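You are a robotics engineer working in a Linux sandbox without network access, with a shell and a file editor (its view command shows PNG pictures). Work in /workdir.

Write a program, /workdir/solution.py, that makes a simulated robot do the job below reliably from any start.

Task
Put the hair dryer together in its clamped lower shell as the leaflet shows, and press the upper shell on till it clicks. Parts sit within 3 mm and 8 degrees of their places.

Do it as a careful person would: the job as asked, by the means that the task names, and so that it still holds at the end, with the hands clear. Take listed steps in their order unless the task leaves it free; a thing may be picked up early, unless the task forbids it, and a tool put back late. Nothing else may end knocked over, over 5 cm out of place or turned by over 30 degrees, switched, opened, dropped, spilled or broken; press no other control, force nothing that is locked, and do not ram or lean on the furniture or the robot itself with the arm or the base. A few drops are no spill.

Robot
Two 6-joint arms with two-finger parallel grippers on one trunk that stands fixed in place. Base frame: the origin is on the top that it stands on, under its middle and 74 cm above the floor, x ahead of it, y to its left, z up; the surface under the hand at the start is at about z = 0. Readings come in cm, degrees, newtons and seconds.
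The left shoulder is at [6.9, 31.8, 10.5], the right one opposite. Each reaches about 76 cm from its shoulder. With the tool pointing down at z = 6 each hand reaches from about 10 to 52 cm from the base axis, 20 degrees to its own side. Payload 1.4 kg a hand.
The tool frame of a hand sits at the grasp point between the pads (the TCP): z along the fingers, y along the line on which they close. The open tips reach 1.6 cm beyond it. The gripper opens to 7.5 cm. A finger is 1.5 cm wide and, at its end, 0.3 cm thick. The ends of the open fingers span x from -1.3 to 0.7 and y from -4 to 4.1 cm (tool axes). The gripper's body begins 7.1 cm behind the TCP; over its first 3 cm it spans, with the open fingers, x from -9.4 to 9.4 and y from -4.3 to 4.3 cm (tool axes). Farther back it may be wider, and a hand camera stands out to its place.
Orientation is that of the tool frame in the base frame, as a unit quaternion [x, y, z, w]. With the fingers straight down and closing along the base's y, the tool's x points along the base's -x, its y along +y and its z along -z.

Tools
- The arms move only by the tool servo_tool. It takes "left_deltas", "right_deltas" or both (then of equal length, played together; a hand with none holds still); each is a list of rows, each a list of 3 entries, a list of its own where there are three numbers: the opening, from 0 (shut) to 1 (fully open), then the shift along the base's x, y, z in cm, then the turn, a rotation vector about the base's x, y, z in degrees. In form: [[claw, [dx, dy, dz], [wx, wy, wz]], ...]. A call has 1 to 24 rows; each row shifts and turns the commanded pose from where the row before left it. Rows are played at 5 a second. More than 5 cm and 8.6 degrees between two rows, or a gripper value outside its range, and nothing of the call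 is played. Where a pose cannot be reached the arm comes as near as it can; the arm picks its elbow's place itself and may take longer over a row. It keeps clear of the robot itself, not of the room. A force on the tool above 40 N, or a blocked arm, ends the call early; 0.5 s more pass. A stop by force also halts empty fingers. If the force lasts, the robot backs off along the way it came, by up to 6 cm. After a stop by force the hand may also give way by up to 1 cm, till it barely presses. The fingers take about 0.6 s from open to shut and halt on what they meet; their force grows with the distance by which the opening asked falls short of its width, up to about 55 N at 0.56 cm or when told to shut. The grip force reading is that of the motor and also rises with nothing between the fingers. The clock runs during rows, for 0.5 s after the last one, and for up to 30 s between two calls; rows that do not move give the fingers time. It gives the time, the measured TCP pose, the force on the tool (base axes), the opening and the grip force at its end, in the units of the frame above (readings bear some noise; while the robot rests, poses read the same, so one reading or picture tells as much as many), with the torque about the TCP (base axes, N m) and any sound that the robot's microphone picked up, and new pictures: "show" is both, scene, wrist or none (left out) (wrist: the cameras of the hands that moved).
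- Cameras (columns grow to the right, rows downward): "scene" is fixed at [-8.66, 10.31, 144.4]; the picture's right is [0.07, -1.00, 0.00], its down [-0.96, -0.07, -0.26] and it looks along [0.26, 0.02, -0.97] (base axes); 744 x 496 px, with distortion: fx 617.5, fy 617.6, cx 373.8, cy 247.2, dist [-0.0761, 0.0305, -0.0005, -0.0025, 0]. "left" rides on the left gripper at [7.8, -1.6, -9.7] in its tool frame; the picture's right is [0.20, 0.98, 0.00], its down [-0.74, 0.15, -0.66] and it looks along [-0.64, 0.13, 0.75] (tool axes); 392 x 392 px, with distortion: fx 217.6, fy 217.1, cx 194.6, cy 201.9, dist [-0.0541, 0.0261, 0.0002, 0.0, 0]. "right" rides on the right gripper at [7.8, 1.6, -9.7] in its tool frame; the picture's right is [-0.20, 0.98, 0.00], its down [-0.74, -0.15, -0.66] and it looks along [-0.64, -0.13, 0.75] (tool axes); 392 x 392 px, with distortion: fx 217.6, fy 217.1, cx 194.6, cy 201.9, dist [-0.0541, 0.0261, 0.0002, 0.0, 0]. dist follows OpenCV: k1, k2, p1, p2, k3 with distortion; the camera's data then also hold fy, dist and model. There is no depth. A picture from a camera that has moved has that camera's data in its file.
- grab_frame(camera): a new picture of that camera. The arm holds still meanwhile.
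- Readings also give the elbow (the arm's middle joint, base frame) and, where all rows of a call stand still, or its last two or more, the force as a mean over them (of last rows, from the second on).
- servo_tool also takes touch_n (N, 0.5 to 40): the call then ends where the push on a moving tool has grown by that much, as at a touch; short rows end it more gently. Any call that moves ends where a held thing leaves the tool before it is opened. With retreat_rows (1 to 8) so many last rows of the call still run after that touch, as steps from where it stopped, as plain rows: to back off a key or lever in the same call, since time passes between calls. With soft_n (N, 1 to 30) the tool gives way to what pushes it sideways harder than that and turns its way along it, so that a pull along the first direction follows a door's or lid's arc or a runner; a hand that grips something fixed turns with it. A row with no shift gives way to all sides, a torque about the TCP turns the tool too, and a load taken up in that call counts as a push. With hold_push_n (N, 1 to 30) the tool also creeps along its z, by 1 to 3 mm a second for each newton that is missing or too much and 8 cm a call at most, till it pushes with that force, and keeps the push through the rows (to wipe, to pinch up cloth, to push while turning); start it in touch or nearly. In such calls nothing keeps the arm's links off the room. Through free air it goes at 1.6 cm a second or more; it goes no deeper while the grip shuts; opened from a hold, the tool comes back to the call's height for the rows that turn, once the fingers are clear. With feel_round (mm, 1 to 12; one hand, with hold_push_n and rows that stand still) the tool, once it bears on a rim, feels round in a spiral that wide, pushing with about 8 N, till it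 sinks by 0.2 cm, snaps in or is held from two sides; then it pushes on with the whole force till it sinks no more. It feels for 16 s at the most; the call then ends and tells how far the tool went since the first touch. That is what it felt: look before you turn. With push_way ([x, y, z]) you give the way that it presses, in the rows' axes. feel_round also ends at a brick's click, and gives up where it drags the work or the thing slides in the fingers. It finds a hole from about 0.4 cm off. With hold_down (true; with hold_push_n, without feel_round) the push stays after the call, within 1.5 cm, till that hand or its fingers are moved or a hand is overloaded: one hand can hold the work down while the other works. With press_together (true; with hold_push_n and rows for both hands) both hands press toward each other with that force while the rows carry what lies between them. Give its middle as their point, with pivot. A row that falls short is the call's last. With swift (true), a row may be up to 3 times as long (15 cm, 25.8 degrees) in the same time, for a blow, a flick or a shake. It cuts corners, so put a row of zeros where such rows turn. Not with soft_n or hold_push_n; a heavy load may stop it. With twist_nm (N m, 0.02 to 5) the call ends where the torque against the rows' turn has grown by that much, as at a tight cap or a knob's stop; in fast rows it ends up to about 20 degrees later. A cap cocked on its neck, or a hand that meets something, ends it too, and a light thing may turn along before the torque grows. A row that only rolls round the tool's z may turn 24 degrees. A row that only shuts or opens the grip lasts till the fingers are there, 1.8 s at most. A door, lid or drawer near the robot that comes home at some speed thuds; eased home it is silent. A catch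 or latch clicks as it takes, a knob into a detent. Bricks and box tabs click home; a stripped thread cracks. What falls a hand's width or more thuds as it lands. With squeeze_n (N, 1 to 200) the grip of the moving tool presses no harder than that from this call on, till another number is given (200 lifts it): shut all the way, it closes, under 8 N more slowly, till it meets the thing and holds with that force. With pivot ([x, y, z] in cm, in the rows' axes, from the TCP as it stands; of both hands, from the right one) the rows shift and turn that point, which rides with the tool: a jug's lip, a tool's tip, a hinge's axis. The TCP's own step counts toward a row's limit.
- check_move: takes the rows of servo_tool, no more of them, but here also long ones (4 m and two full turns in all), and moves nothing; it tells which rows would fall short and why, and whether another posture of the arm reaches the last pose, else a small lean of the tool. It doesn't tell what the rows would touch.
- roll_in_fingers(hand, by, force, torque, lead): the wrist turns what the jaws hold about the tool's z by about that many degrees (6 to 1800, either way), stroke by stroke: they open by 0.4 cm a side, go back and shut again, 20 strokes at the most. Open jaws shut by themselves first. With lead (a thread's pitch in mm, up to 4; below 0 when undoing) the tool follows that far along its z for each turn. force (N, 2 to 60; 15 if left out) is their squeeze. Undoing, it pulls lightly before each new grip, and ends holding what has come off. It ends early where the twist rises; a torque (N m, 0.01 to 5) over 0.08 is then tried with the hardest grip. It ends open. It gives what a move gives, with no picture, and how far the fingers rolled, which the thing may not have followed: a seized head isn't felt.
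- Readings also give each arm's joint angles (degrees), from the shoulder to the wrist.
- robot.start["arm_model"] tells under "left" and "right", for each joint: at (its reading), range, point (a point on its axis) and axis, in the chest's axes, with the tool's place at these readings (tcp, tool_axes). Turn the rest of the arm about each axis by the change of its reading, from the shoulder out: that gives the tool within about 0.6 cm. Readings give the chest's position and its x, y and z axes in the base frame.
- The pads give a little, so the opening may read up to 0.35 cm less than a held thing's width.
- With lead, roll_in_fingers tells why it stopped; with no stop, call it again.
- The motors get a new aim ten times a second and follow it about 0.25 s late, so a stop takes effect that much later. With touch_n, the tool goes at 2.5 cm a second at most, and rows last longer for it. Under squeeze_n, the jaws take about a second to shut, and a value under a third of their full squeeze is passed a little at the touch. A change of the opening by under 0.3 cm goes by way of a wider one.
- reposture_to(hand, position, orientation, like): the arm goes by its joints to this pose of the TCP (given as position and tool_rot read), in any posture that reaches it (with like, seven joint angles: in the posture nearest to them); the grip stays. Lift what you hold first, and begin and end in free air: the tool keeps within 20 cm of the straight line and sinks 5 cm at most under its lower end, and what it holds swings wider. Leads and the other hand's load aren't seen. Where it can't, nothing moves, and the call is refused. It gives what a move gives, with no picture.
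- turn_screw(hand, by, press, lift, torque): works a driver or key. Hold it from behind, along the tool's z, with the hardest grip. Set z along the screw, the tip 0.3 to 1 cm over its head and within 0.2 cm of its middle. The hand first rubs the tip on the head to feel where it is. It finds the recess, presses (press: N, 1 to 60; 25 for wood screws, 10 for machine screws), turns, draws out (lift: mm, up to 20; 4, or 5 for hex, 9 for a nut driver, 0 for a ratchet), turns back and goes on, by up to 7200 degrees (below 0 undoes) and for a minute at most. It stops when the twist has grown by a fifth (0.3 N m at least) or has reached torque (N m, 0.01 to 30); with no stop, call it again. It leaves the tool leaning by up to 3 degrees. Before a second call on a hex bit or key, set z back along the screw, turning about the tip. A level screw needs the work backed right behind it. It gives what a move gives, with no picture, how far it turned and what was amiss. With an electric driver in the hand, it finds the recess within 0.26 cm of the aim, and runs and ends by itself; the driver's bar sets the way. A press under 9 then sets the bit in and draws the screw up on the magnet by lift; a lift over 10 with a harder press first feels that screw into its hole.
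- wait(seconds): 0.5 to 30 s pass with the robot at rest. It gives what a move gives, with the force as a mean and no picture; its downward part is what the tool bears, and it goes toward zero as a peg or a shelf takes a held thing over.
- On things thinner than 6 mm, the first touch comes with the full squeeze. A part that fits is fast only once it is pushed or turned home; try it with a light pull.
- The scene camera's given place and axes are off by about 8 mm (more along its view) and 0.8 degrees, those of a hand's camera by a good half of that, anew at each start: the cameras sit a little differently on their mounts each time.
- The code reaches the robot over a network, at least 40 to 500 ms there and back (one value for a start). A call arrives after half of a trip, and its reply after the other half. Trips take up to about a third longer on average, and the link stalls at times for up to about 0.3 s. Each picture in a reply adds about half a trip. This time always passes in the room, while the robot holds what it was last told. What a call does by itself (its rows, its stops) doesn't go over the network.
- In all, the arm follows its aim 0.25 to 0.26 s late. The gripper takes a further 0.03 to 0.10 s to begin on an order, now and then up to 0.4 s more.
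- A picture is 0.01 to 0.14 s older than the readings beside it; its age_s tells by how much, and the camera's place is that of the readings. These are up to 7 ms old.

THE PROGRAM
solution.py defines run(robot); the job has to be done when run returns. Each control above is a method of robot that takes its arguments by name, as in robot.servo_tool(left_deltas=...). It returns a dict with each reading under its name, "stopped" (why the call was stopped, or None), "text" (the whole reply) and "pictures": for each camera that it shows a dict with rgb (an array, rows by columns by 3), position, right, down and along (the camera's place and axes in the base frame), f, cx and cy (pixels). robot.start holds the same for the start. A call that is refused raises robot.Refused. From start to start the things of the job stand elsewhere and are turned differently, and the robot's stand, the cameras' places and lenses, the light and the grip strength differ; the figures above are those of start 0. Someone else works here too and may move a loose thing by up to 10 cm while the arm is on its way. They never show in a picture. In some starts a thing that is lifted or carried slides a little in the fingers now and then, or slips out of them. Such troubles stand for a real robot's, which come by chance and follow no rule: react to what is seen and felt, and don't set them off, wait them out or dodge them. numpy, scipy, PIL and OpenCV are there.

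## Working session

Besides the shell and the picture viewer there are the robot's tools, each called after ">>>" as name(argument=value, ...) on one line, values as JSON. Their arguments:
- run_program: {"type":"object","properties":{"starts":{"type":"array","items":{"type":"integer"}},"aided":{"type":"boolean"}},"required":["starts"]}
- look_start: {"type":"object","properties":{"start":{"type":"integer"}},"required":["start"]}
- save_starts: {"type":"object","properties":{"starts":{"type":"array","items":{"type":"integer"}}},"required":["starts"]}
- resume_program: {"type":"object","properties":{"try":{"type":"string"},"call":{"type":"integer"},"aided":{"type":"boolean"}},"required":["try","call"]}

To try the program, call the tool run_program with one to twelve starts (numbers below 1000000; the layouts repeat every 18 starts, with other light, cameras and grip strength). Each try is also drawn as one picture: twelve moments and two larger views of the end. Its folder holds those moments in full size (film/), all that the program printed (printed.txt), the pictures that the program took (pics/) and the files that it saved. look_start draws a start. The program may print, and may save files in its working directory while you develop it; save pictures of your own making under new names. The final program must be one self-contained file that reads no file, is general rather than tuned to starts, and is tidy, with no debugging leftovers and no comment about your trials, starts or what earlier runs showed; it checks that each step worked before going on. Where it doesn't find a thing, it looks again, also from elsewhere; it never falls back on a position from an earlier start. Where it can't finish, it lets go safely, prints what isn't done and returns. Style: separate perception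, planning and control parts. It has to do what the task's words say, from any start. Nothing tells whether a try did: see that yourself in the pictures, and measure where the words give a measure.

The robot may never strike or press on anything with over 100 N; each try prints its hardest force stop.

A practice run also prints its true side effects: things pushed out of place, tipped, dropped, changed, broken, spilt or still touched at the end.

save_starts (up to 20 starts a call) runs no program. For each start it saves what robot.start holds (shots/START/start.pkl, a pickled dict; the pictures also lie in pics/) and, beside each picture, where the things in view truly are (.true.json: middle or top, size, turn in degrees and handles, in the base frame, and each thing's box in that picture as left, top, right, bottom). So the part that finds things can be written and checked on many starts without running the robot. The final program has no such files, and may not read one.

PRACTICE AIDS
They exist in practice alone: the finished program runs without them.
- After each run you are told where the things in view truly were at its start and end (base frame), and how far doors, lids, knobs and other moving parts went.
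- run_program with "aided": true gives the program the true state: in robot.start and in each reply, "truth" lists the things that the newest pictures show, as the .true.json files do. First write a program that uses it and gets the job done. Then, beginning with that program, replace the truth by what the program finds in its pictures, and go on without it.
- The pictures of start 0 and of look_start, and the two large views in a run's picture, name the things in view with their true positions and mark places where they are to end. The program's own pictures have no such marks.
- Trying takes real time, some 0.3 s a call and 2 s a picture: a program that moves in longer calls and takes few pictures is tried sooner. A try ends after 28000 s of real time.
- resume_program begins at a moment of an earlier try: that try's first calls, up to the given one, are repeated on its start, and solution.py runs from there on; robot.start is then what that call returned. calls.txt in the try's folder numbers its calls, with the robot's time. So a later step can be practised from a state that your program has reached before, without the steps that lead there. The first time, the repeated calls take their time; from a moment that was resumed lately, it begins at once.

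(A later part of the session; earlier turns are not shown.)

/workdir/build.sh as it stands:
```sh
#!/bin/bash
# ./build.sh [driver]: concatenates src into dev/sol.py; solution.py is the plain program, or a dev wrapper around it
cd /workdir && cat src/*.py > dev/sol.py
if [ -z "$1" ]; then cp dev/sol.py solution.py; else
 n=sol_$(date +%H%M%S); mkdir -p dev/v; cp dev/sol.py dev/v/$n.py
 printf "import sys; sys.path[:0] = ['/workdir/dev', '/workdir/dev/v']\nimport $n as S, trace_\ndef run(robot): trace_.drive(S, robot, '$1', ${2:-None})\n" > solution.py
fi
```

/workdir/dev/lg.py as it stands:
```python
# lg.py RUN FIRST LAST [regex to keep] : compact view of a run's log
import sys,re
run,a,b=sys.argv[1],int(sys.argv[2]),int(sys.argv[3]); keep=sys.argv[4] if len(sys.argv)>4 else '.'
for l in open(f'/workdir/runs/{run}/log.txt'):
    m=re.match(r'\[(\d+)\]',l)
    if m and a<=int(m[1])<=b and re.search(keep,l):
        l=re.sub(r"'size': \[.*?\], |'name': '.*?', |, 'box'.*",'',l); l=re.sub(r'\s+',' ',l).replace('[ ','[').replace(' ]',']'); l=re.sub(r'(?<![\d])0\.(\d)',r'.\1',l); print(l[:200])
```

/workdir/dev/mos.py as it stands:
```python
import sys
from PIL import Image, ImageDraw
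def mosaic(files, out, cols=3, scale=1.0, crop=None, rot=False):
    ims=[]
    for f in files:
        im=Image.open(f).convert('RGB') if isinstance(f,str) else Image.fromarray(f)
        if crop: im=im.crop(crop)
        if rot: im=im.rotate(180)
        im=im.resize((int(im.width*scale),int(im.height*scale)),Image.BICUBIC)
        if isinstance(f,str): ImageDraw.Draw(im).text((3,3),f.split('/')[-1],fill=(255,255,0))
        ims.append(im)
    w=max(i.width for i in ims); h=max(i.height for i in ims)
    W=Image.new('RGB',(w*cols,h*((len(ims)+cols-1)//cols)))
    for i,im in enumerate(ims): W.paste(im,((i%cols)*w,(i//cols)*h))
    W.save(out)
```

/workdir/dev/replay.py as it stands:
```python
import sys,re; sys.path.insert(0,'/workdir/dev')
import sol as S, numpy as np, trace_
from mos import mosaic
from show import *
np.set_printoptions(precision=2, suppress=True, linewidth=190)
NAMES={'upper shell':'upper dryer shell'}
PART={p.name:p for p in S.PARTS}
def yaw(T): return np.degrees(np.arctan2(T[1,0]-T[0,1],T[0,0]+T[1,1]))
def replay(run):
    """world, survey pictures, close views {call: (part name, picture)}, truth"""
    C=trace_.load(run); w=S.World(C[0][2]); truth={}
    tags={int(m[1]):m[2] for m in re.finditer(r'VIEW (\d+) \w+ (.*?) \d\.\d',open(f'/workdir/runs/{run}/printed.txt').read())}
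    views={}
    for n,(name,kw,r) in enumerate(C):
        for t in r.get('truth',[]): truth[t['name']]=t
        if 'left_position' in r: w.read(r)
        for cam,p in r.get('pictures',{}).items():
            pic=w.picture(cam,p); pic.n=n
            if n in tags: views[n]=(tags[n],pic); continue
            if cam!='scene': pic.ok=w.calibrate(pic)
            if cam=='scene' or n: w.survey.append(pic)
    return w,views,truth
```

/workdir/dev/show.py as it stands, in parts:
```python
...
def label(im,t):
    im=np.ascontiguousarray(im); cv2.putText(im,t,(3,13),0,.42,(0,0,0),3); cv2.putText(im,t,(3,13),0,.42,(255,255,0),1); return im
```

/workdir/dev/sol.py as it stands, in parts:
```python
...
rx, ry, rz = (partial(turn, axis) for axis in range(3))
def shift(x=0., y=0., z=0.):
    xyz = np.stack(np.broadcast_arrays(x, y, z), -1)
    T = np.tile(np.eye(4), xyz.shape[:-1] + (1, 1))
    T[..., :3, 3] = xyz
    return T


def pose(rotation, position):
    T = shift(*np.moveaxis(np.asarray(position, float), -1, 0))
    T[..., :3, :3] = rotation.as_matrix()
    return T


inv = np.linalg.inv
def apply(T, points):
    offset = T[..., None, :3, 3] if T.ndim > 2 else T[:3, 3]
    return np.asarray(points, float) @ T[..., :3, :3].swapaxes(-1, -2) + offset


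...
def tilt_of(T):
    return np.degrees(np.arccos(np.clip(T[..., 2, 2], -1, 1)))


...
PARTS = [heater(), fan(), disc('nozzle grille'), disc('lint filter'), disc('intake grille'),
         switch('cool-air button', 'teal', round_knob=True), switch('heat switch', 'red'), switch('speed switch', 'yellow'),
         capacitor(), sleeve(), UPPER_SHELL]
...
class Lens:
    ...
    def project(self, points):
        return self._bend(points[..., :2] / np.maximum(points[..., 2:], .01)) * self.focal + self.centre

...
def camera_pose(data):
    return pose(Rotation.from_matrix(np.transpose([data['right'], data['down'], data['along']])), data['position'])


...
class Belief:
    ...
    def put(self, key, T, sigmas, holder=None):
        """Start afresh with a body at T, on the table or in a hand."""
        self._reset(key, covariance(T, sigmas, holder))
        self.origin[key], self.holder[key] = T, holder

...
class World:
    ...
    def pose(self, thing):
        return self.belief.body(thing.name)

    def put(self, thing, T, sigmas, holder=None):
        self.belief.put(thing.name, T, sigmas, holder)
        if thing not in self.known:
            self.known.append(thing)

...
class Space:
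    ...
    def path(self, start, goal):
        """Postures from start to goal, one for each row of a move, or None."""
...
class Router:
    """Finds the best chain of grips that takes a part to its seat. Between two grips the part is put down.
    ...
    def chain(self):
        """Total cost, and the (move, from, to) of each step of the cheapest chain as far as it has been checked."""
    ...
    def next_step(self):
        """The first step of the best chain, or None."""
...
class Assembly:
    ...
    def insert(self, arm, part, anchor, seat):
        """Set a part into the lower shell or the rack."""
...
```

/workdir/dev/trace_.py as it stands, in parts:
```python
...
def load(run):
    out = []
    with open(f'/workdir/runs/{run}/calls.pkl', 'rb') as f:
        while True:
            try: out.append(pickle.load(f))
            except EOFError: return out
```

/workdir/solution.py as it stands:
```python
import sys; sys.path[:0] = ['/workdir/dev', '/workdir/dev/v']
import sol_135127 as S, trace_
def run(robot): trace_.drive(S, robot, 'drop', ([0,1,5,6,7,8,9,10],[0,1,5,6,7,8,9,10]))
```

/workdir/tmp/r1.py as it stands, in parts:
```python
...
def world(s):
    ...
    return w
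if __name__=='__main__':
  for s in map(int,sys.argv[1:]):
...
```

>>> run_program(starts=[39,42,48,52,53], aided=true)

```text
start 39: the program ran to its end; ended at 1177 s after 665 calls; force stops 0; side effects: none; picture: runs/023_start39/film.png
truly, at the start (base frame, cm): nozzle grille middle [31.5, 29.0, 3.0], turned -90.0 degrees; lint filter middle [32.5, 34.0, 4.1], turned -90.0 degrees; intake grille middle [32.5, 39.0, 4.1], turned -90.0 degrees; heater coil middle [58.8, 39.3, 2.6], turned -152.0 degrees; fan motor middle [35.1, 48.3, 3.6], turned -72.0 degrees; cool-air button middle [40.9, 1.4, 1.6], turned 32.0 degrees; heat switch middle [15.3, -42.5, 1.6], turned 168.0 degrees; speed switch middle [55.0, -13.9, 1.6], turned 51.0 degrees; capacitor middle [44.6, -6.9, 1.1], turned -20.0 degrees; cord sleeve middle [41.4, -44.9, 1.2], turned -86.0 degrees; upper dryer shell middle [40.1, -25.5, 2.2], turned -90.0 degrees; leaflet middle [60.4, 10.7, 13.3], turned -91.0 degrees
truly, at the end (base frame, cm): nozzle grille middle [31.5, 28.8, 3.1], turned -90.0 degrees; lint filter middle [32.5, 34.0, 4.1], turned -90.0 degrees; intake grille middle [32.5, 39.0, 4.1], turned -90.0 degrees; heater coil middle [40.5, 17.6, 5.1], turned 90.0 degrees; fan motor middle [40.5, 10.0, 5.2], turned -90.0 degrees; cool-air button middle [34.9, 9.4, 5.5], turned -90.0 degrees; heat switch middle [32.6, 9.4, 5.5], turned -90.0 degrees; speed switch middle [30.3, 9.4, 5.5], turned 90.0 degrees; capacitor middle [27.8, 9.4, 5.0], turned 91.0 degrees; upper dryer shell middle [40.1, -25.5, 2.2], turned -90.0 degrees; leaflet middle [60.4, 10.7, 13.3], turned -91.0 degrees
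   [39] heard: thud
heater coil: let go
   [109] heard: thud
fan motor: let go
cool-air button: let go
   [303] heard: thud
heat switch: let go
   [403] heard: thud
speed switch: let go
capacitor: let go
cord sleeve: let go
cord sleeve: the cord sleeve was not found
cord sleeve: no grip takes the cord sleeve to its place
cord sleeve: no grip takes the cord sleeve to its place
cord sleeve: no grip takes the cord sleeve to its place
cord sleeve: no grip takes the cord sleeve to its place
GAVE UP the cord sleeve could not be fitted
fitted ['heater', 'fan mo', 'cool-a', 'heat s', 'speed ', 'capaci']
calls 665 cpu 311 s robot time 1176.6 MB 298

start 42: the program ran to its end; ended at 968 s after 633 calls; force stops 0; side effects: none; picture: runs/023_start42/film.png
truly, at the start (base frame, cm): nozzle grille middle [31.5, 39.0, 3.0], turned -90.0 degrees; lint filter middle [32.5, 44.0, 4.1], turned -90.0 degrees; intake grille middle [32.5, 49.0, 4.1], turned -90.0 degrees; heater coil middle [32.6, 26.6, 3.2], turned 177.0 degrees; fan motor middle [44.7, 56.8, 3.6], turned 40.0 degrees; cool-air button middle [32.4, -36.4, 1.6], turned -142.0 degrees; heat switch middle [18.3, 21.6, 1.6], turned -144.0 degrees; speed switch middle [27.5, -34.2, 1.6], turned -160.0 degrees; capacitor middle [37.9, 7.6, 1.1], turned -71.0 degrees; cord sleeve middle [15.8, -29.0, 1.2], turned 107.0 degrees; upper dryer shell middle [51.7, -19.1, 2.2], turned -4.0 degrees; clean sled middle [30.0, 91.0, 1.6], turned -90.0 degrees; taped drive lid middle [42.1, 87.0, 2.5], turned -90.0 degrees
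truly, at the end (base frame, cm): nozzle grille middle [31.5, 39.0, 3.0], turned -90.0 degrees; lint filter middle [32.5, 44.0, 4.1], turned -90.0 degrees; intake grille middle [32.5, 49.0, 4.1], turned -90.0 degrees; heater coil middle [40.5, 27.6, 5.1], turned -90.0 degrees; fan motor middle [40.5, 20.1, 5.1], turned -90.0 degrees; cool-air button middle [34.9, 19.4, 5.5], turned -90.0 degrees; heat switch middle [32.6, 19.4, 5.5], turned -90.0 degrees; speed switch middle [30.3, 19.4, 5.5], turned 90.0 degrees; capacitor middle [27.8, 19.4, 5.0], turned -90.0 degrees; cord sleeve middle [30.8, -21.0, 1.4], turned 6.0 degrees; upper dryer shell middle [51.7, -19.1, 2.2], turned -4.0 degrees; leaflet middle [61.4, 19.3, 13.3], turned -89.0 degrees
heater coil: let go
   [188] heard: thud
fan motor: let go
   [281] heard: thud
cool-air button: let go
heat switch: let go
speed switch: let go
capacitor: let go
   [586] heard: thud
cord sleeve: let go
cord sleeve: no grip takes the cord sleeve to its place
cord sleeve: no grip takes the cord sleeve to its place
cord sleeve: no grip takes the cord sleeve to its place
cord sleeve: no grip takes the cord sleeve to its place
GAVE UP the cord sleeve could not be fitted
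fitted ['heater', 'fan mo', 'cool-a', 'heat s', 'speed ', 'capaci']
calls 633 cpu 149 s robot time 967.6 MB 255

start 48: the program ran to its end; ended at 1230 s after 580 calls; force stops 0; side effects: none; picture: runs/023_start48/film.png
truly, at the start (base frame, cm): nozzle grille middle [31.5, 39.0, 3.0], turned -90.0 degrees; lint filter middle [32.5, 44.0, 4.1], turned -90.0 degrees; intake grille middle [32.5, 49.0, 4.1], turned -90.0 degrees; heater coil middle [55.7, 49.1, 2.6], turned -82.0 degrees; fan motor middle [44.0, 50.6, 4.1], turned -90.0 degrees; cool-air button middle [34.1, 7.8, 1.6], turned -17.0 degrees; heat switch middle [40.2, 9.4, 1.6], turned 33.0 degrees; speed switch middle [43.8, 4.7, 1.6], turned -107.0 degrees; capacitor middle [18.2, 12.5, 1.1], turned -29.0 degrees; cord sleeve middle [18.2, -14.8, 1.2], turned 160.0 degrees; upper dryer shell middle [50.2, -17.8, 2.3], turned -3.0 degrees; clean sled middle [30.0, 91.0, 1.6], turned -90.0 degrees; taped drive lid middle [42.1, 87.0, 2.5], turned -90.0 degrees
truly, at the end (base frame, cm): intake grille middle [32.5, 49.0, 4.1], turned -90.0 degrees; heater coil middle [40.5, 27.6, 5.2], turned -90.0 degrees; fan motor middle [40.5, 20.1, 5.1], turned -90.0 degrees; cool-air button middle [34.9, 19.4, 5.5], turned -91.0 degrees; heat switch middle [32.6, 19.4, 5.5], turned -90.0 degrees; speed switch middle [30.3, 19.4, 5.5], turned 90.0 degrees; capacitor middle [27.8, 19.4, 5.0], turned -90.0 degrees; cord sleeve middle [20.1, -6.5, 1.0], turned -151.0 degrees; upper dryer shell middle [50.2, -17.8, 2.3], turned -3.0 degrees; leaflet middle [60.8, 20.3, 13.3], turned -92.0 degrees
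heater coil: let go
   [136] STOPPED stopped in row 8 (left hand): the held thing left the tool; the commanded pose is now the measured one
fan motor: stopped in row 8 (left hand): the held thing left the tool; the commanded pose is now the measured one
cool-air button: let go
   [296] heard: thud
heat switch: let go
   [365] heard: thud
speed switch: let go
speed switch: the speed switch is not where it was
capacitor: let go
   [525] heard: thud
cord sleeve: let go
cord sleeve: no grip takes the cord sleeve to its place
cord sleeve: no grip takes the cord sleeve to its place
cord sleeve: no grip takes the cord sleeve to its place
cord sleeve: no grip takes the cord sleeve to its place
GAVE UP the cord sleeve could not be fitted
fitted ['heater', 'fan mo', 'cool-a', 'heat s', 'speed ', 'capaci']
calls 580 cpu 270 s robot time 1230.2 MB 277

start 52: the program ran to its end; ended at 1625 s after 835 calls; force stops 0; side effects: none; picture: runs/023_start52/film.png
truly, at the start (base frame, cm): nozzle grille middle [26.5, 34.0, 3.0], turned -90.0 degrees; lint filter middle [27.5, 39.0, 4.1], turned -90.0 degrees; intake grille middle [27.5, 44.0, 4.1], turned -90.0 degrees; heater coil middle [23.5, 23.8, 3.2], turned -132.0 degrees; fan motor middle [16.5, 48.6, 3.6], turned 1.0 degrees; cool-air button middle [18.9, -27.6, 1.6], turned 151.0 degrees; speed switch middle [23.1, -38.3, 1.6], turned 140.0 degrees; capacitor middle [40.8, 4.7, 1.1], turned -28.0 degrees; cord sleeve middle [15.1, -34.3, 1.2], turned 174.0 degrees; upper dryer shell middle [35.1, -20.5, 2.2], turned -90.0 degrees; leaflet middle [56.8, 11.8, 13.3], turned -87.0 degrees
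truly, at the end (base frame, cm): nozzle grille middle [26.5, 34.0, 3.0], turned -90.0 degrees; lint filter middle [27.5, 38.7, 4.1], turned -90.0 degrees; intake grille middle [27.5, 44.3, 4.1], turned -90.0 degrees; heater coil middle [35.5, 22.6, 5.1], turned -90.0 degrees; cool-air button middle [29.9, 14.4, 5.5], turned -90.0 degrees; heat switch middle [27.6, 14.4, 5.5], turned 90.0 degrees; speed switch middle [25.3, 14.4, 5.5], turned 90.0 degrees; upper dryer shell middle [29.1, 18.1, 7.2], turned -90.0 degrees; leaflet middle [56.8, 11.8, 13.3], turned -87.0 degrees
heater coil: let go
fan motor: let go
   [191] heard: thud
cool-air button: let go
   [309] heard: thud
heat switch: let go
speed switch: let go
capacitor: let go
cord sleeve: no clear path for the left hand
cord sleeve: the cord sleeve was not found
cord sleeve: the cord sleeve was not found
cord sleeve: the cord sleeve was not found
cord sleeve: the cord sleeve was not found
GAVE UP the cord sleeve could not be fitted
upper shell: let go
   [812] heard: snap
fitted ['heater', 'fan mo', 'cool-a', 'heat s', 'speed ', 'capaci', 'upper ']
calls 835 cpu 399 s robot time 1625.4 MB 386

start 53: the program ran to its end; ended at 1167 s after 726 calls; force stops 0; side effects: none; picture: runs/023_start53/film.png
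truly, at the start (base frame, cm): nozzle grille middle [31.5, 39.0, 3.0], turned -90.0 degrees; lint filter middle [32.5, 44.0, 4.1], turned -90.0 degrees; intake grille middle [32.5, 49.0, 4.1], turned -90.0 degrees; heater coil middle [47.0, 5.3, 2.6], turned -129.0 degrees; fan motor middle [27.3, 27.3, 4.2], turned -107.0 degrees; heat switch middle [35.0, 8.1, 1.6], turned -57.0 degrees; speed switch middle [15.6, 3.8, 1.6], turned 124.0 degrees; cord sleeve middle [23.0, -21.0, 1.2], turned 148.0 degrees; upper dryer shell middle [57.2, -24.4, 1.9], turned -34.0 degrees; leaflet middle [62.6, 18.2, 13.3], turned -90.0 degrees
truly, at the end (base frame, cm): nozzle grille middle [31.5, 39.0, 3.0], turned -90.0 degrees; lint filter middle [32.5, 44.0, 4.1], turned -90.0 degrees; intake grille middle [32.5, 49.0, 4.1], turned -90.0 degrees; heater coil middle [40.5, 27.6, 5.1], turned -90.0 degrees; cool-air button middle [34.9, 19.4, 5.5], turned -90.0 degrees; heat switch middle [32.6, 19.4, 5.5], turned 91.0 degrees; speed switch middle [30.3, 19.4, 5.5], turned -91.0 degrees; cord sleeve middle [24.3, 19.4, 5.2], turned -90.0 degrees; upper dryer shell middle [34.1, 23.1, 7.2], turned -90.0 degrees; leaflet middle [62.6, 18.2, 13.3], turned -90.0 degrees
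heater coil: let go
   [123] heard: thud
fan motor: let go
cool-air button: let go
   [258] heard: thud
heat switch: let go
speed switch: let go
capacitor: let go
   [542] heard: thud
cord sleeve: let go
upper shell: no grip takes the upper shell to its place
upper shell: let go
   [720] heard: snap
fitted ['heater', 'fan mo', 'cool-a', 'heat s', 'speed ', 'capaci', 'cord s', 'upper ']
calls 726 cpu 144 s robot time 1166.9 MB 217
```

```bash
cd /workdir; for r in 023_start39 023_start42 023_start48 023_start52 023_start53; do echo == $r; grep -E "LET GO|ROUTE|SETBACK|recognise|opening.* 0.00|IN PLACE" runs/$r/log.txt | cut -c1-170 | awk '/IN PLACE. capacitor True/{p=1} p' | head -24; done
```

```text
== 023_start39
[523] IN PLACE? capacitor True [ 0.04  0.03 -0.01] [0.05 1.13] truth {'name': 'capacitor', 'centre': [27.8, 9.4, 5.0], 'size': [1.8, 1.1, 2.1], 'yaw': 91.0, 'tilt': 0, 'f
[525] recognise cord sleeve [525] q1.12 at [ 41.66 -45.22   1.18] y4 err [ 0.26 -0.32 -0.02] y0 (t0) 0s
[527] recognise cord sleeve [525, 527] q1.12 at [ 41.65 -45.25   1.17] y4 err [ 0.25 -0.35 -0.03] y-0 (t0) 1s
[527] ROUTE cord sleeve right lean20 w2.2 to [25.  9.] 0.6 (0s)
[545] opening right 0.00 -> 2.11 grip 30.1
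[547] ROUTE cord sleeve right lean20 w2.2 to [25.  9.] 0.4 (0s)
[548] LET GO cord sleeve at [ 44.81 -29.83  12.  ]
[549] SETBACK let go
[553] recognise cord sleeve [553] q0.70 at [ 44.51 -29.5    1.38] y179 err [24.61 -1.4   0.28] y32 (t90) 8s
[555] recognise cord sleeve [553, 555] q0.00  9s
[557] recognise cord sleeve [557] q0.00  4s
[559] recognise cord sleeve [559] q0.75 at [38.07 12.56  6.46] y163 err [18.17 40.66  5.36] y16 (t90) 7s
[561] recognise cord sleeve [559, 561] q0.00  14s
[577] recognise cord sleeve [563, 566, 568, 571, 573, 575, 577] q0.00  6s
[579] recognise cord sleeve [579] q0.00  4s
[582] recognise cord sleeve [579, 582] q0.00  6s
[584] recognise cord sleeve [584] q0.00  13s
[586] recognise cord sleeve [584, 586] q0.00  13s
[588] recognise cord sleeve [588] q0.00  12s
[590] recognise cord sleeve [588, 590] q0.00  16s
[590] SETBACK the cord sleeve was not found
[594] recognise cord sleeve [594] q0.00  4s
[596] recognise cord sleeve [596] q0.00  4s
[598] recognise cord sleeve [596, 598] q0.62 at [31.6  33.83  3.91] y23 err [11.7  61.93  2.81] y56 (t90) 16s
== 023_start42
[560] IN PLACE? capacitor True [ 0.02 -0.01  0.03] [0.03 0.37] truth {'name': 'capacitor', 'centre': [27.8, 19.4, 5.0], 'size': [1.8, 1.1, 2.1], 'yaw': -90.0, 'tilt': 0, 
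[563] recognise cord sleeve [563] q0.00  5s
[565] recognise cord sleeve [563, 565] q0.00  9s
[567] recognise cord sleeve [567] q1.04 at [ 16.15 -29.03   1.18] y-162 err [ 0.35 -0.03 -0.02] y1 (t0) 1s
[569] recognise cord sleeve [569] q1.05 at [ 16.37 -28.94   1.18] y-160 err [ 0.57  0.06 -0.02] y3 (t0) 1s
[572] recognise cord sleeve [569, 572] q1.06 at [ 16.22 -29.09   1.22] y-161 err [ 0.42 -0.09  0.02] y2 (t0) 0s
[574] recognise cord sleeve [569, 572, 574] q1.08 at [ 16.28 -29.16   1.17] y-162 err [ 0.48 -0.16 -0.03] y1 (t0) 1s
[574] ROUTE cord sleeve right lean40 w2.2 to [25.  0.] > left lean0 w2.2 to [24. 20.] 7.4 (2s)
[582] opening right 0.00 -> 2.12 grip 31.5
[584] ROUTE cord sleeve right lean39 w2.2 to [25.  0.] > left lean0 w2.2 to [24. 20.] 2.7 (0s)
[585] LET GO cord sleeve at [ 26.67 -24.97  11.37]
[586] SETBACK let go
[590] recognise cord sleeve [590] q0.94 at [ 30.93 -20.56   1.48] y-175 err [0.03 0.14 0.08] y-90 (t90) 4s
[592] recognise cord sleeve [590, 592] q0.96 at [ 30.98 -20.44   1.47] y-174 err [0.08 0.26 0.07] y-89 (t90) 1s
[594] recognise cord sleeve [590, 592, 594] q0.94 at [ 30.96 -20.45   1.47] y-174 err [0.06 0.25 0.07] y-89 (t90) 2s
[597] recognise cord sleeve [590, 592, 594, 597] q0.95 at [ 30.96 -20.45   1.47] y-174 err [0.06 0.25 0.07] y-89 (t90) 2s
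[597] ROUTE cord sleeve right lean0 w2.2 to [25. -5.] > left lean0 w2.2 to [24. 20.] 2.2 (0s)
[606] opening right 0.00 -> 2.35 grip 31.5
[608] ROUTE cord sleeve NONE
[608] ROUTE cord sleeve NONE
[610] ROUTE cord sleeve NONE
[610] ROUTE cord sleeve NONE
[612] ROUTE cord sleeve NONE
[612] ROUTE cord sleeve NONE
== 023_start48
[499] IN PLACE? capacitor True [ 0.06 -0.07 -0.15] [0.15 0.71] truth {'name': 'capacitor', 'centre': [27.8, 19.4, 5.0], 'size': [1.8, 1.1, 2.1], 'yaw': -90.0, 'tilt': 0, 
[502] recognise cord sleeve [502] q1.12 at [ 18.1  -15.06   1.18] y-110 err [-0.1  -0.26 -0.02] y-0 (t0) 0s
[504] recognise cord sleeve [502, 504] q1.12 at [ 18.32 -15.06   1.21] y-110 err [ 0.12 -0.26  0.01] y-0 (t0) 1s
[504] ROUTE cord sleeve left lean10 w2.2 to [25. 19.] 0.3 (0s)
[521] opening left 0.00 -> 2.1 grip 32.1
[523] ROUTE cord sleeve left lean8 w2.2 to [25. 19.] 0.1 (0s)
[524] LET GO cord sleeve at [22.91 -8.49 12.94]
[525] SETBACK let go
[529] recognise cord sleeve [529] q1.05 at [19.92 -7.36  1.03] y-135 err [-0.28 -0.66  0.03] y-74 (t90) 1s
[531] recognise cord sleeve [529, 531] q1.04 at [20.08 -7.15  1.09] y-134 err [-0.12 -0.45  0.09] y-73 (t90) 2s
[534] recognise cord sleeve [529, 531, 534] q1.03 at [19.94 -7.07  1.15] y-135 err [-0.26 -0.37  0.15] y-74 (t90) 2s
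[536] recognise cord sleeve [529, 531, 534, 536] q0.96 at [20.21 -7.19  1.08] y-134 err [ 0.01 -0.49  0.08] y-73 (t90) 2s
[538] recognise cord sleeve [538] q0.85 at [20.05 -7.04  1.12] y-151 err [-0.15 -0.34  0.12] y90 (t90) 1s
[540] recognise cord sleeve [540] q1.04 at [20.18 -6.99  1.01] y-136 err [-0.02 -0.29  0.01] y-75 (t90) 1s
[542] recognise cord sleeve [540, 542] q1.01 at [20.13 -7.03  1.21] y-151 err [-0.07 -0.33  0.21] y90 (t90) 1s
[542] ROUTE cord sleeve left lean10 w2.2 to [25. 19.] 1.2 (0s)
[554] opening left 0.00 -> 2.27 grip 31.5
[556] ROUTE cord sleeve NONE
[556] ROUTE cord sleeve NONE
[558] ROUTE cord sleeve NONE
[558] ROUTE cord sleeve NONE
[560] ROUTE cord sleeve NONE
[560] ROUTE cord sleeve NONE
[562] ROUTE cord sleeve NONE
== 023_start52
[517] IN PLACE? capacitor True [ 0.02 -0.01 -0.09] [0.07 0.41] truth {'name': 'capacitor', 'centre': [22.8, 14.4, 5.0], 'size': [1.8, 1.1, 2.1], 'yaw': 89.0, 'tilt': 0, '
[519] recognise cord sleeve [519] q0.00  3s
[521] recognise cord sleeve [521] q0.00  1s
[523] recognise cord sleeve [521, 523] q0.00  2s
[540] recognise cord sleeve [526, 528, 531, 534, 536, 538, 540] q0.00  4s
[542] recognise cord sleeve [542] q0.00  3s
[545] recognise cord sleeve [542, 545] q0.00  3s
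[545] SETBACK no clear path for the left hand
[550] recognise cord sleeve [550] q0.00  3s
[552] recognise cord sleeve [552] q0.00  4s
[555] recognise cord sleeve [552, 555] q0.00  4s
[571] recognise cord sleeve [559, 561, 565, 567, 569, 571] q0.00  4s
[573] recognise cord sleeve [573] q0.00  1s
[576] recognise cord sleeve [573, 576] q0.00  3s
[579] recognise cord sleeve [579] q0.00  5s
[581] recognise cord sleeve [579, 581] q0.00  5s
[583] recognise cord sleeve [583] q0.00  4s
[587] recognise cord sleeve [583, 587] q0.00  7s
[587] SETBACK the cord sleeve was not found
[592] recognise cord sleeve [592] q0.00  3s
[595] recognise cord sleeve [595] q0.00  1s
[598] recognise cord sleeve [595, 598] q0.00  2s
[616] recognise cord sleeve [601, 603, 606, 609, 612, 614, 616] q0.00  5s
[618] recognise cord sleeve [618] q0.00  1s
== 023_start53
[521] IN PLACE? capacitor True [0.02 0.05 0.3 ] [0.23 0.46] truth {'name': 'capacitor', 'centre': [27.8, 19.4, 5.0], 'size': [1.8, 1.1, 2.1], 'yaw': -90.0, 'tilt': 0, 'fo
[524] recognise cord sleeve [524] q1.12 at [ 22.68 -21.69   1.16] y-123 err [-0.32 -0.69 -0.04] y-1 (t0) 0s
[526] recognise cord sleeve [524, 526] q1.09 at [ 22.64 -21.64   1.15] y-123 err [-0.36 -0.64 -0.05] y-1 (t0) 0s
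[526] ROUTE cord sleeve left lean30 w2.2 to [25. 19.] 1.3 (0s)
[538] opening left 0.00 -> 2.12 grip 32.1
[540] ROUTE cord sleeve left lean29 w2.2 to [25. 19.] 0.8 (0s)
[541] LET GO cord sleeve at [ 24.91 -17.23  12.65]
[542] SETBACK let go
[548] recognise cord sleeve [548] q1.06 at [ 21.07 -15.34   1.11] y-155 err [ 0.07 -0.64  0.01] y-1 (t19) 1s
[550] recognise cord sleeve [548, 550] q1.08 at [ 21.03 -15.42   1.12] y-154 err [ 0.03 -0.72  0.02] y0 (t19) 2s
[550] ROUTE cord sleeve left lean10 w2.2 to [25. 19.] 1.8 (0s)
[566] opening left 0.00 -> 2.11 grip 31.5
[568] ROUTE cord sleeve left lean10 w2.2 to [25. 19.] 0.9 (0s)
[602] IN PLACE? cord sleeve True [ 0.01 -0.02  0.07] [0.06 0.63] truth {'name': 'cord sleeve', 'centre': [24.3, 19.4, 5.2], 'size': [2.2, 4.6, 2.4], 'yaw': -90.0, 'tilt':
[605] recognise upper shell [605] q0.95 at [ 56.73 -25.81   1.82] y54 err [-0.47 -1.41 -0.08] y-2 (t0) 1s
[607] recognise upper shell [605, 607] q0.96 at [ 57.17 -25.64   1.64] y56 err [-0.03 -1.24 -0.26] y-0 (t0) 1s
[607] ROUTE upper shell NONE
[607] ROUTE upper shell NONE
[611] recognise upper shell [611] q0.86 at [ 57.22 -25.56   1.48] y55 err [ 0.02 -1.16 -0.42] y-1 (t0) 11s
[613] recognise upper shell [611, 613] q0.93 at [ 56.83 -25.77   1.79] y54 err [-0.37 -1.37 -0.11] y-2 (t0) 12s
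[613] ROUTE upper shell right lean30 w3.6 to [27. -5.] > left lean0 w3.6 to [41. 19.] 4.0 (0s)
[634] opening right 0.00 -> 3.56 grip 32.0
[635] LET GO upper shell at [ 56.78 -25.15   2.78]
[636] SETBACK let go
```

```bash
cd /workdir && grep -n "cord" runs/023_start52/log.txt | head -5 | cut -c1-200; rm -f tmp/a.png; python - <<'EOF'
import sys; sys.path.insert(0,'dev')
from replay import *
C=trace_.load('023_start52'); ims=[]
for n in range(0,541):
    if 22<n<518: continue
    for cam,d in C[n][2].get('pictures',{}).items():
        if cam=='left': continue
        P=S.apply(S.inv(S.camera_pose(d)),np.array([15.1,-34.3,1.2])); uv=S.Lens(d).project(P); im=d['rgb'].copy()
        if P[2]>0: cv2.circle(im,tuple(int(x) for x in uv),14,(255,0,255),1)
        ims.append(label(cv2.resize(im,(500,400) if cam=='scene' else (400,400)),f'{n} {cam}'))
mosaic(ims,'tmp/a.png',cols=4)
EOF
```

```text
15:[16] recognise cord sleeve [16, 14, 12, 9, 7, 5, 3] q0.00  5s
590:[517] FIND cord sleeve t None
591:[519] recognise cord sleeve [519] q0.00  3s
592:[521] recognise cord sleeve [521] q0.00  1s
593:[523] recognise cord sleeve [521, 523] q0.00  2s
```

View /workdir/tmp/a.png

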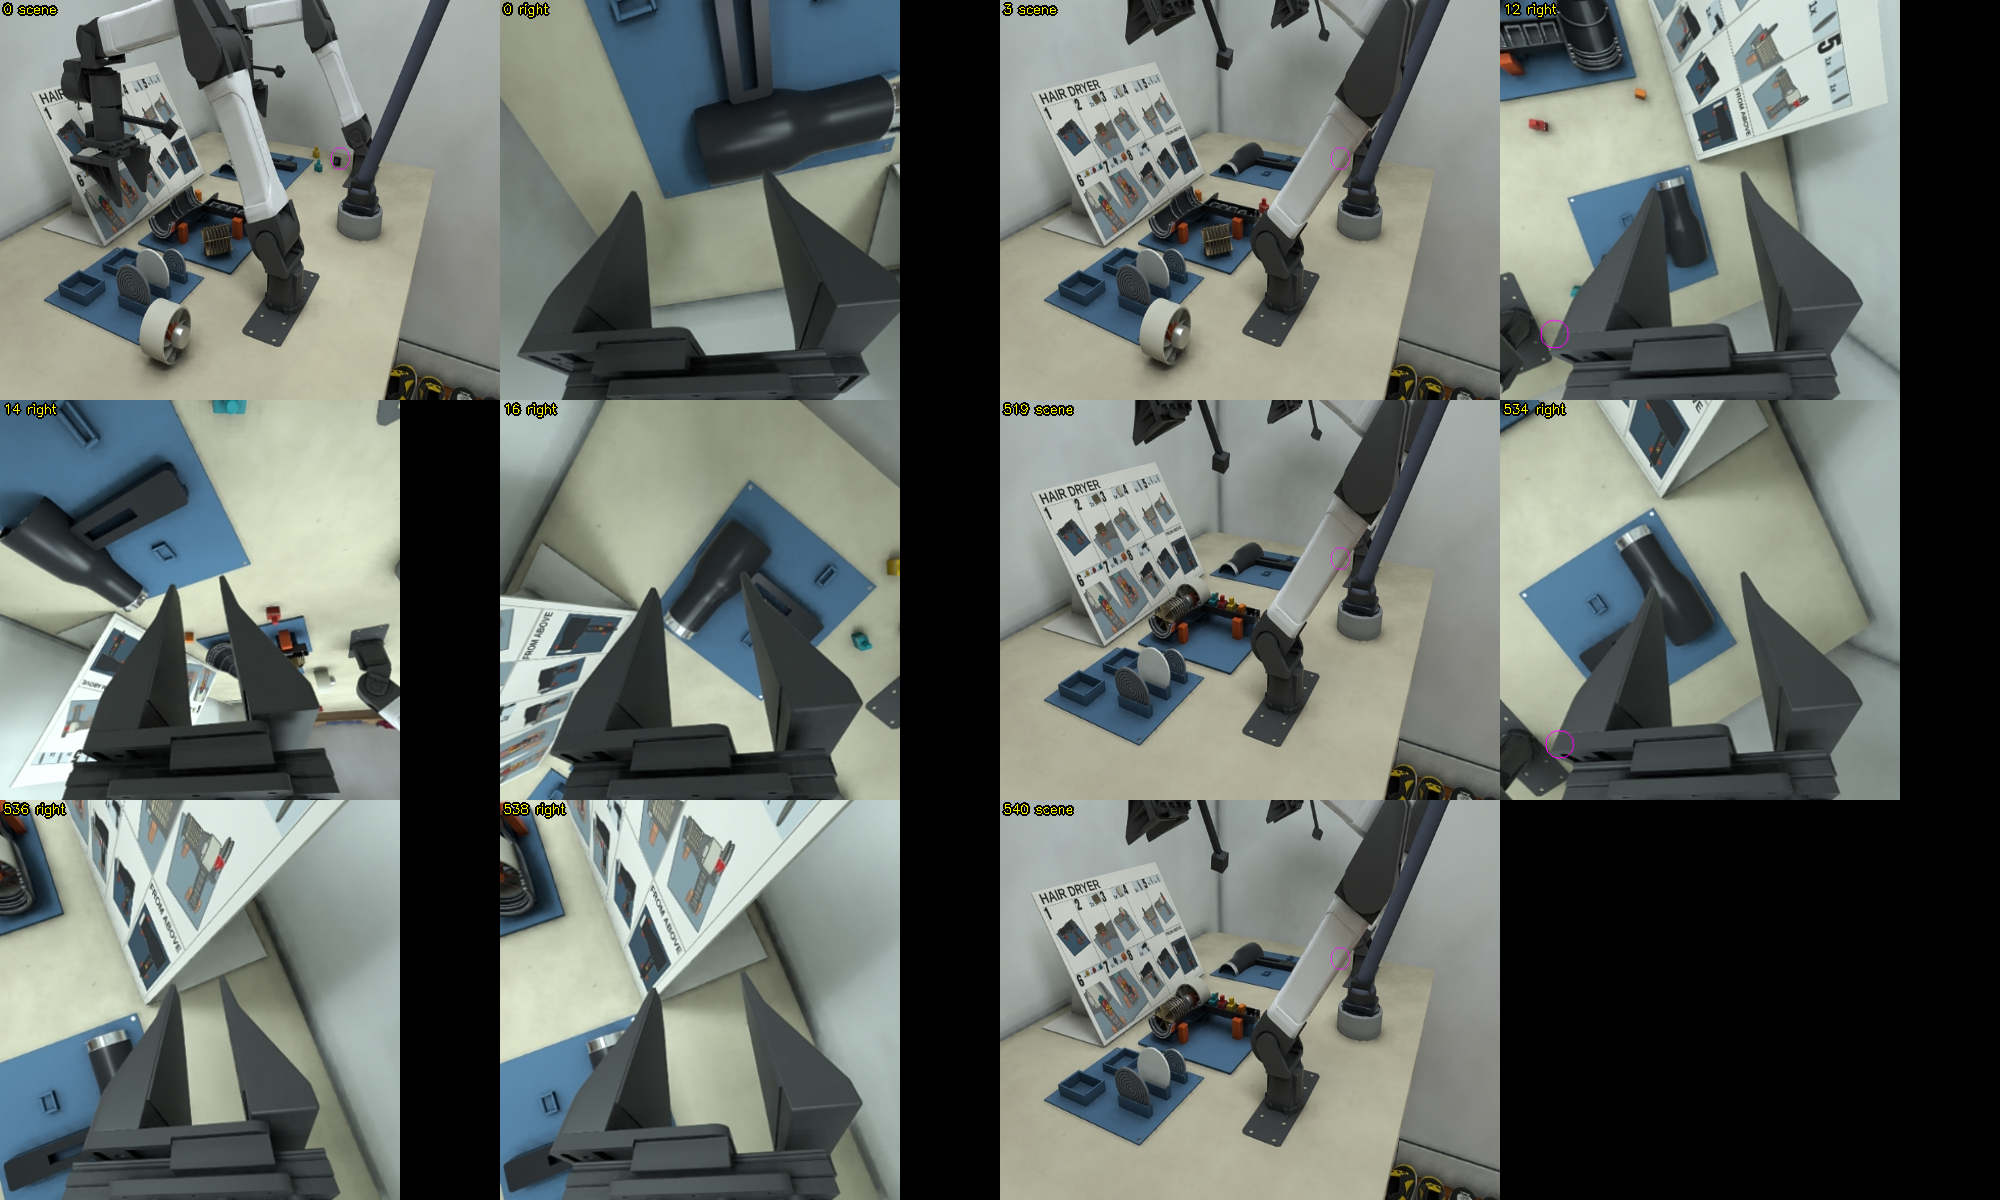

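```bash
cd /workdir && grep -E "LET GO|ROUTE|SETBACK|recognise|opening.* 0.00|IN PLACE" runs/023_start39/log.txt | cut -c1-170 | tail -22; python dev/lg.py 023_start52 541 548 | cut -c1-200; cat tmp/r2.py
```

```text
[584] recognise cord sleeve [584] q0.00  13s
[586] recognise cord sleeve [584, 586] q0.00  13s
[588] recognise cord sleeve [588] q0.00  12s
[590] recognise cord sleeve [588, 590] q0.00  16s
[590] SETBACK the cord sleeve was not found
[594] recognise cord sleeve [594] q0.00  4s
[596] recognise cord sleeve [596] q0.00  4s
[598] recognise cord sleeve [596, 598] q0.62 at [31.6  33.83  3.91] y23 err [11.7  61.93  2.81] y56 (t90) 16s
[600] recognise cord sleeve [596, 598, 600] q0.00  15s
[616] recognise cord sleeve [602, 604, 606, 609, 612, 614, 616] q1.11 at [ 20.24 -28.4    1.18] y-124 err [ 0.34 -0.3   0.08] y89 (t90) 1s
[618] recognise cord sleeve [618] q1.06 at [ 20.35 -28.29   1.19] y-124 err [ 0.45 -0.19  0.09] y89 (t90) 0s
[620] recognise cord sleeve [618, 620] q1.07 at [ 20.22 -28.28   1.21] y-124 err [ 0.32 -0.18  0.11] y89 (t90) 1s
[620] ROUTE cord sleeve right lean10 w2.2 to [25.  9.] 0.3 (0s)
[637] opening right 0.00 -> 2.31 grip 31.0
[639] ROUTE cord sleeve NONE
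[639] ROUTE cord sleeve NONE
[641] ROUTE cord sleeve NONE
[641] ROUTE cord sleeve NONE
[643] ROUTE cord sleeve NONE
[643] ROUTE cord sleeve NONE
[645] ROUTE cord sleeve NONE
[645] ROUTE cord sleeve NONE
[542] recognise cord sleeve [542] q.00 3s 
[545] recognise cord sleeve [542, 545] q.00 3s 
[545] SETBACK no clear path for the left hand 
[545] RECOVER t None 
[547] FIND cord sleeve t 882.9 
# router for flat discs at some places
import sys; sys.path.insert(0,'tmp')
from r1 import *
for s,k,xyz in eval(sys.argv[1]):
    w=world(s); p=S.PARTS[k]
    for o in S.PARTS[:k]: w.put(o,w.pose(S.LOWER_SHELL)@o.seat,[.1]*6)
    w.put(p,S.shift(*xyz)@S.rx(90),[.1]*6); t0=time.time()
    r=S.Router(w,p); step=r.next_step(); cost,steps=r.chain()
    print(s,p.name,xyz,'NONE' if step is None else ' > '.join('%s lean%.0f/%.0f w%.1f to %s'%(r.moves[m][0],180-S.tilt_of(r.places[o]@r.moves[m][1].T),180-S.tilt_of(r.places[t]@r.moves[m][1].T),r.moves[m][1].width,r.places[t][:3,3].round()) for m,o,t in steps),'%.1f %.0fs'%(cost,time.time()-t0),r.costs.shape,flush=True)
```

```bash
cd /workdir && cat > tmp/r5.py <<'EOF'
# router for every rest of some parts
import sys; sys.path.insert(0,'tmp')
from r1 import *
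def show(tag,w,p,slack=.1):
    t0=time.time(); r=S.Router(w,p,(),slack); step=r.next_step(); cost,steps=r.chain()
    def lean(m,pl):
        if pl is None: return '-'
        T=r.places[pl]@r.moves[m][1].T; return '%.0f'%((180-S.tilt_of(T))*(1 if T[2,0]>0 else -1))
    print(tag,'NONE' if step is None else ' > '.join('%s %s/%s w%.1f to %s'%(r.moves[m][0][0],lean(m,o),lean(m,t),r.moves[m][1].width,r.places[t][:3,3].round()) for m,o,t in steps),'%.1f %.0fs'%(cost,time.time()-t0),flush=True)
if __name__=='__main__':
  for s,k,xy,yaw in eval(sys.argv[1]):
    w=world(s); p=S.PARTS[k]
    for o in S.PARTS[:k]: w.put(o,w.pose(S.LOWER_SHELL)@o.seat,[.1]*6)
    for i,rest in enumerate(p.rests):
        if len(sys.argv)>2 and i not in eval(sys.argv[2]): continue
        w.put(p,S.shift(*xy)@S.rz(yaw)@rest,[.1]*6); show(f'{s} {p.name} rest{i}',w,p)
EOF
cat tmp/src_022/*.py > dev/sol.py; OMP_NUM_THREADS=1 python tmp/r5.py "[(6,9,(30,-20),0),(12,9,(20,-7),-130)]" "[3,4]"; ./build.sh;  OMP_NUM_THREADS=1 python tmp/r5.py "[(6,9,(30,-20),0),(12,9,(20,-7),-130)]" "[3,4]"
```

```text
6 cord sleeve rest3 r 0/0 w2.4 to [ 20. -10.   1.] > l 30/-60 w4.6 to [25. 19.  5.] 11.3 5s
6 cord sleeve rest4 r 6/-10 w2.4 to [ 20. -10.   1.] > l 30/-60 w4.6 to [25. 19.  5.] 11.3 6s
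12 cord sleeve rest3 r 0/0 w2.4 to [ 25. -15.   1.] > l 30/-60 w4.6 to [25. 19.  5.] 11.3 5s
12 cord sleeve rest4 r -6/10 w2.4 to [ 25. -15.   1.] > l 30/-60 w4.6 to [25. 19.  5.] 11.3 5sTraceback (most recent call last):
  File "/workdir/tmp/r5.py", line 16, in <module>
    w.put(p,S.shift(*xy)@S.rz(yaw)@rest,[.1]*6); show(f'{s} {p.name} rest{i}',w,p)
                                                 ~~~~^^^^^^^^^^^^^^^^^^^^^^^^^^^^^
  File "/workdir/tmp/r5.py", line 5, in show
    t0=time.time(); r=S.Router(w,p,(),slack); step=r.next_step(); cost,steps=r.chain()
                      ~~~~~~~~^^^^^^^^^^^^^^
TypeError: Router.__init__() takes from 3 to 4 positional arguments but 5 were given
```

```bash
cd /workdir; ls; wc -l src/*; ls runs | tail -12; cat build.sh
```

```text
build.sh
dev
pics
runs
shots
solution.py
src
start0
tmp
   205 src/10_geometry.py
   370 src/20_shapes.py
   430 src/30_vision.py
   483 src/40_world.py
   364 src/50_planning.py
   166 src/60_arm.py
   423 src/70_job.py
  2441 total
021_start46
021_start47
021_start49
022_start44
022_start46
022_start47
022_start50
023_start39
023_start42
023_start48
023_start52
023_start53
#!/bin/bash
# ./build.sh [driver]: concatenates src into dev/sol.py; solution.py is the plain program, or a dev wrapper around it
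cd /workdir && cat src/*.py > dev/sol.py
if [ -z "$1" ]; then cp dev/sol.py solution.py; else
 n=sol_$(date +%H%M%S); mkdir -p dev/v; cp dev/sol.py dev/v/$n.py
 printf "import sys; sys.path[:0] = ['/workdir/dev', '/workdir/dev/v']\nimport $n as S, trace_\ndef run(robot): trace_.drive(S, robot, '$1', ${2:-None})\n" > solution.py
fi
```

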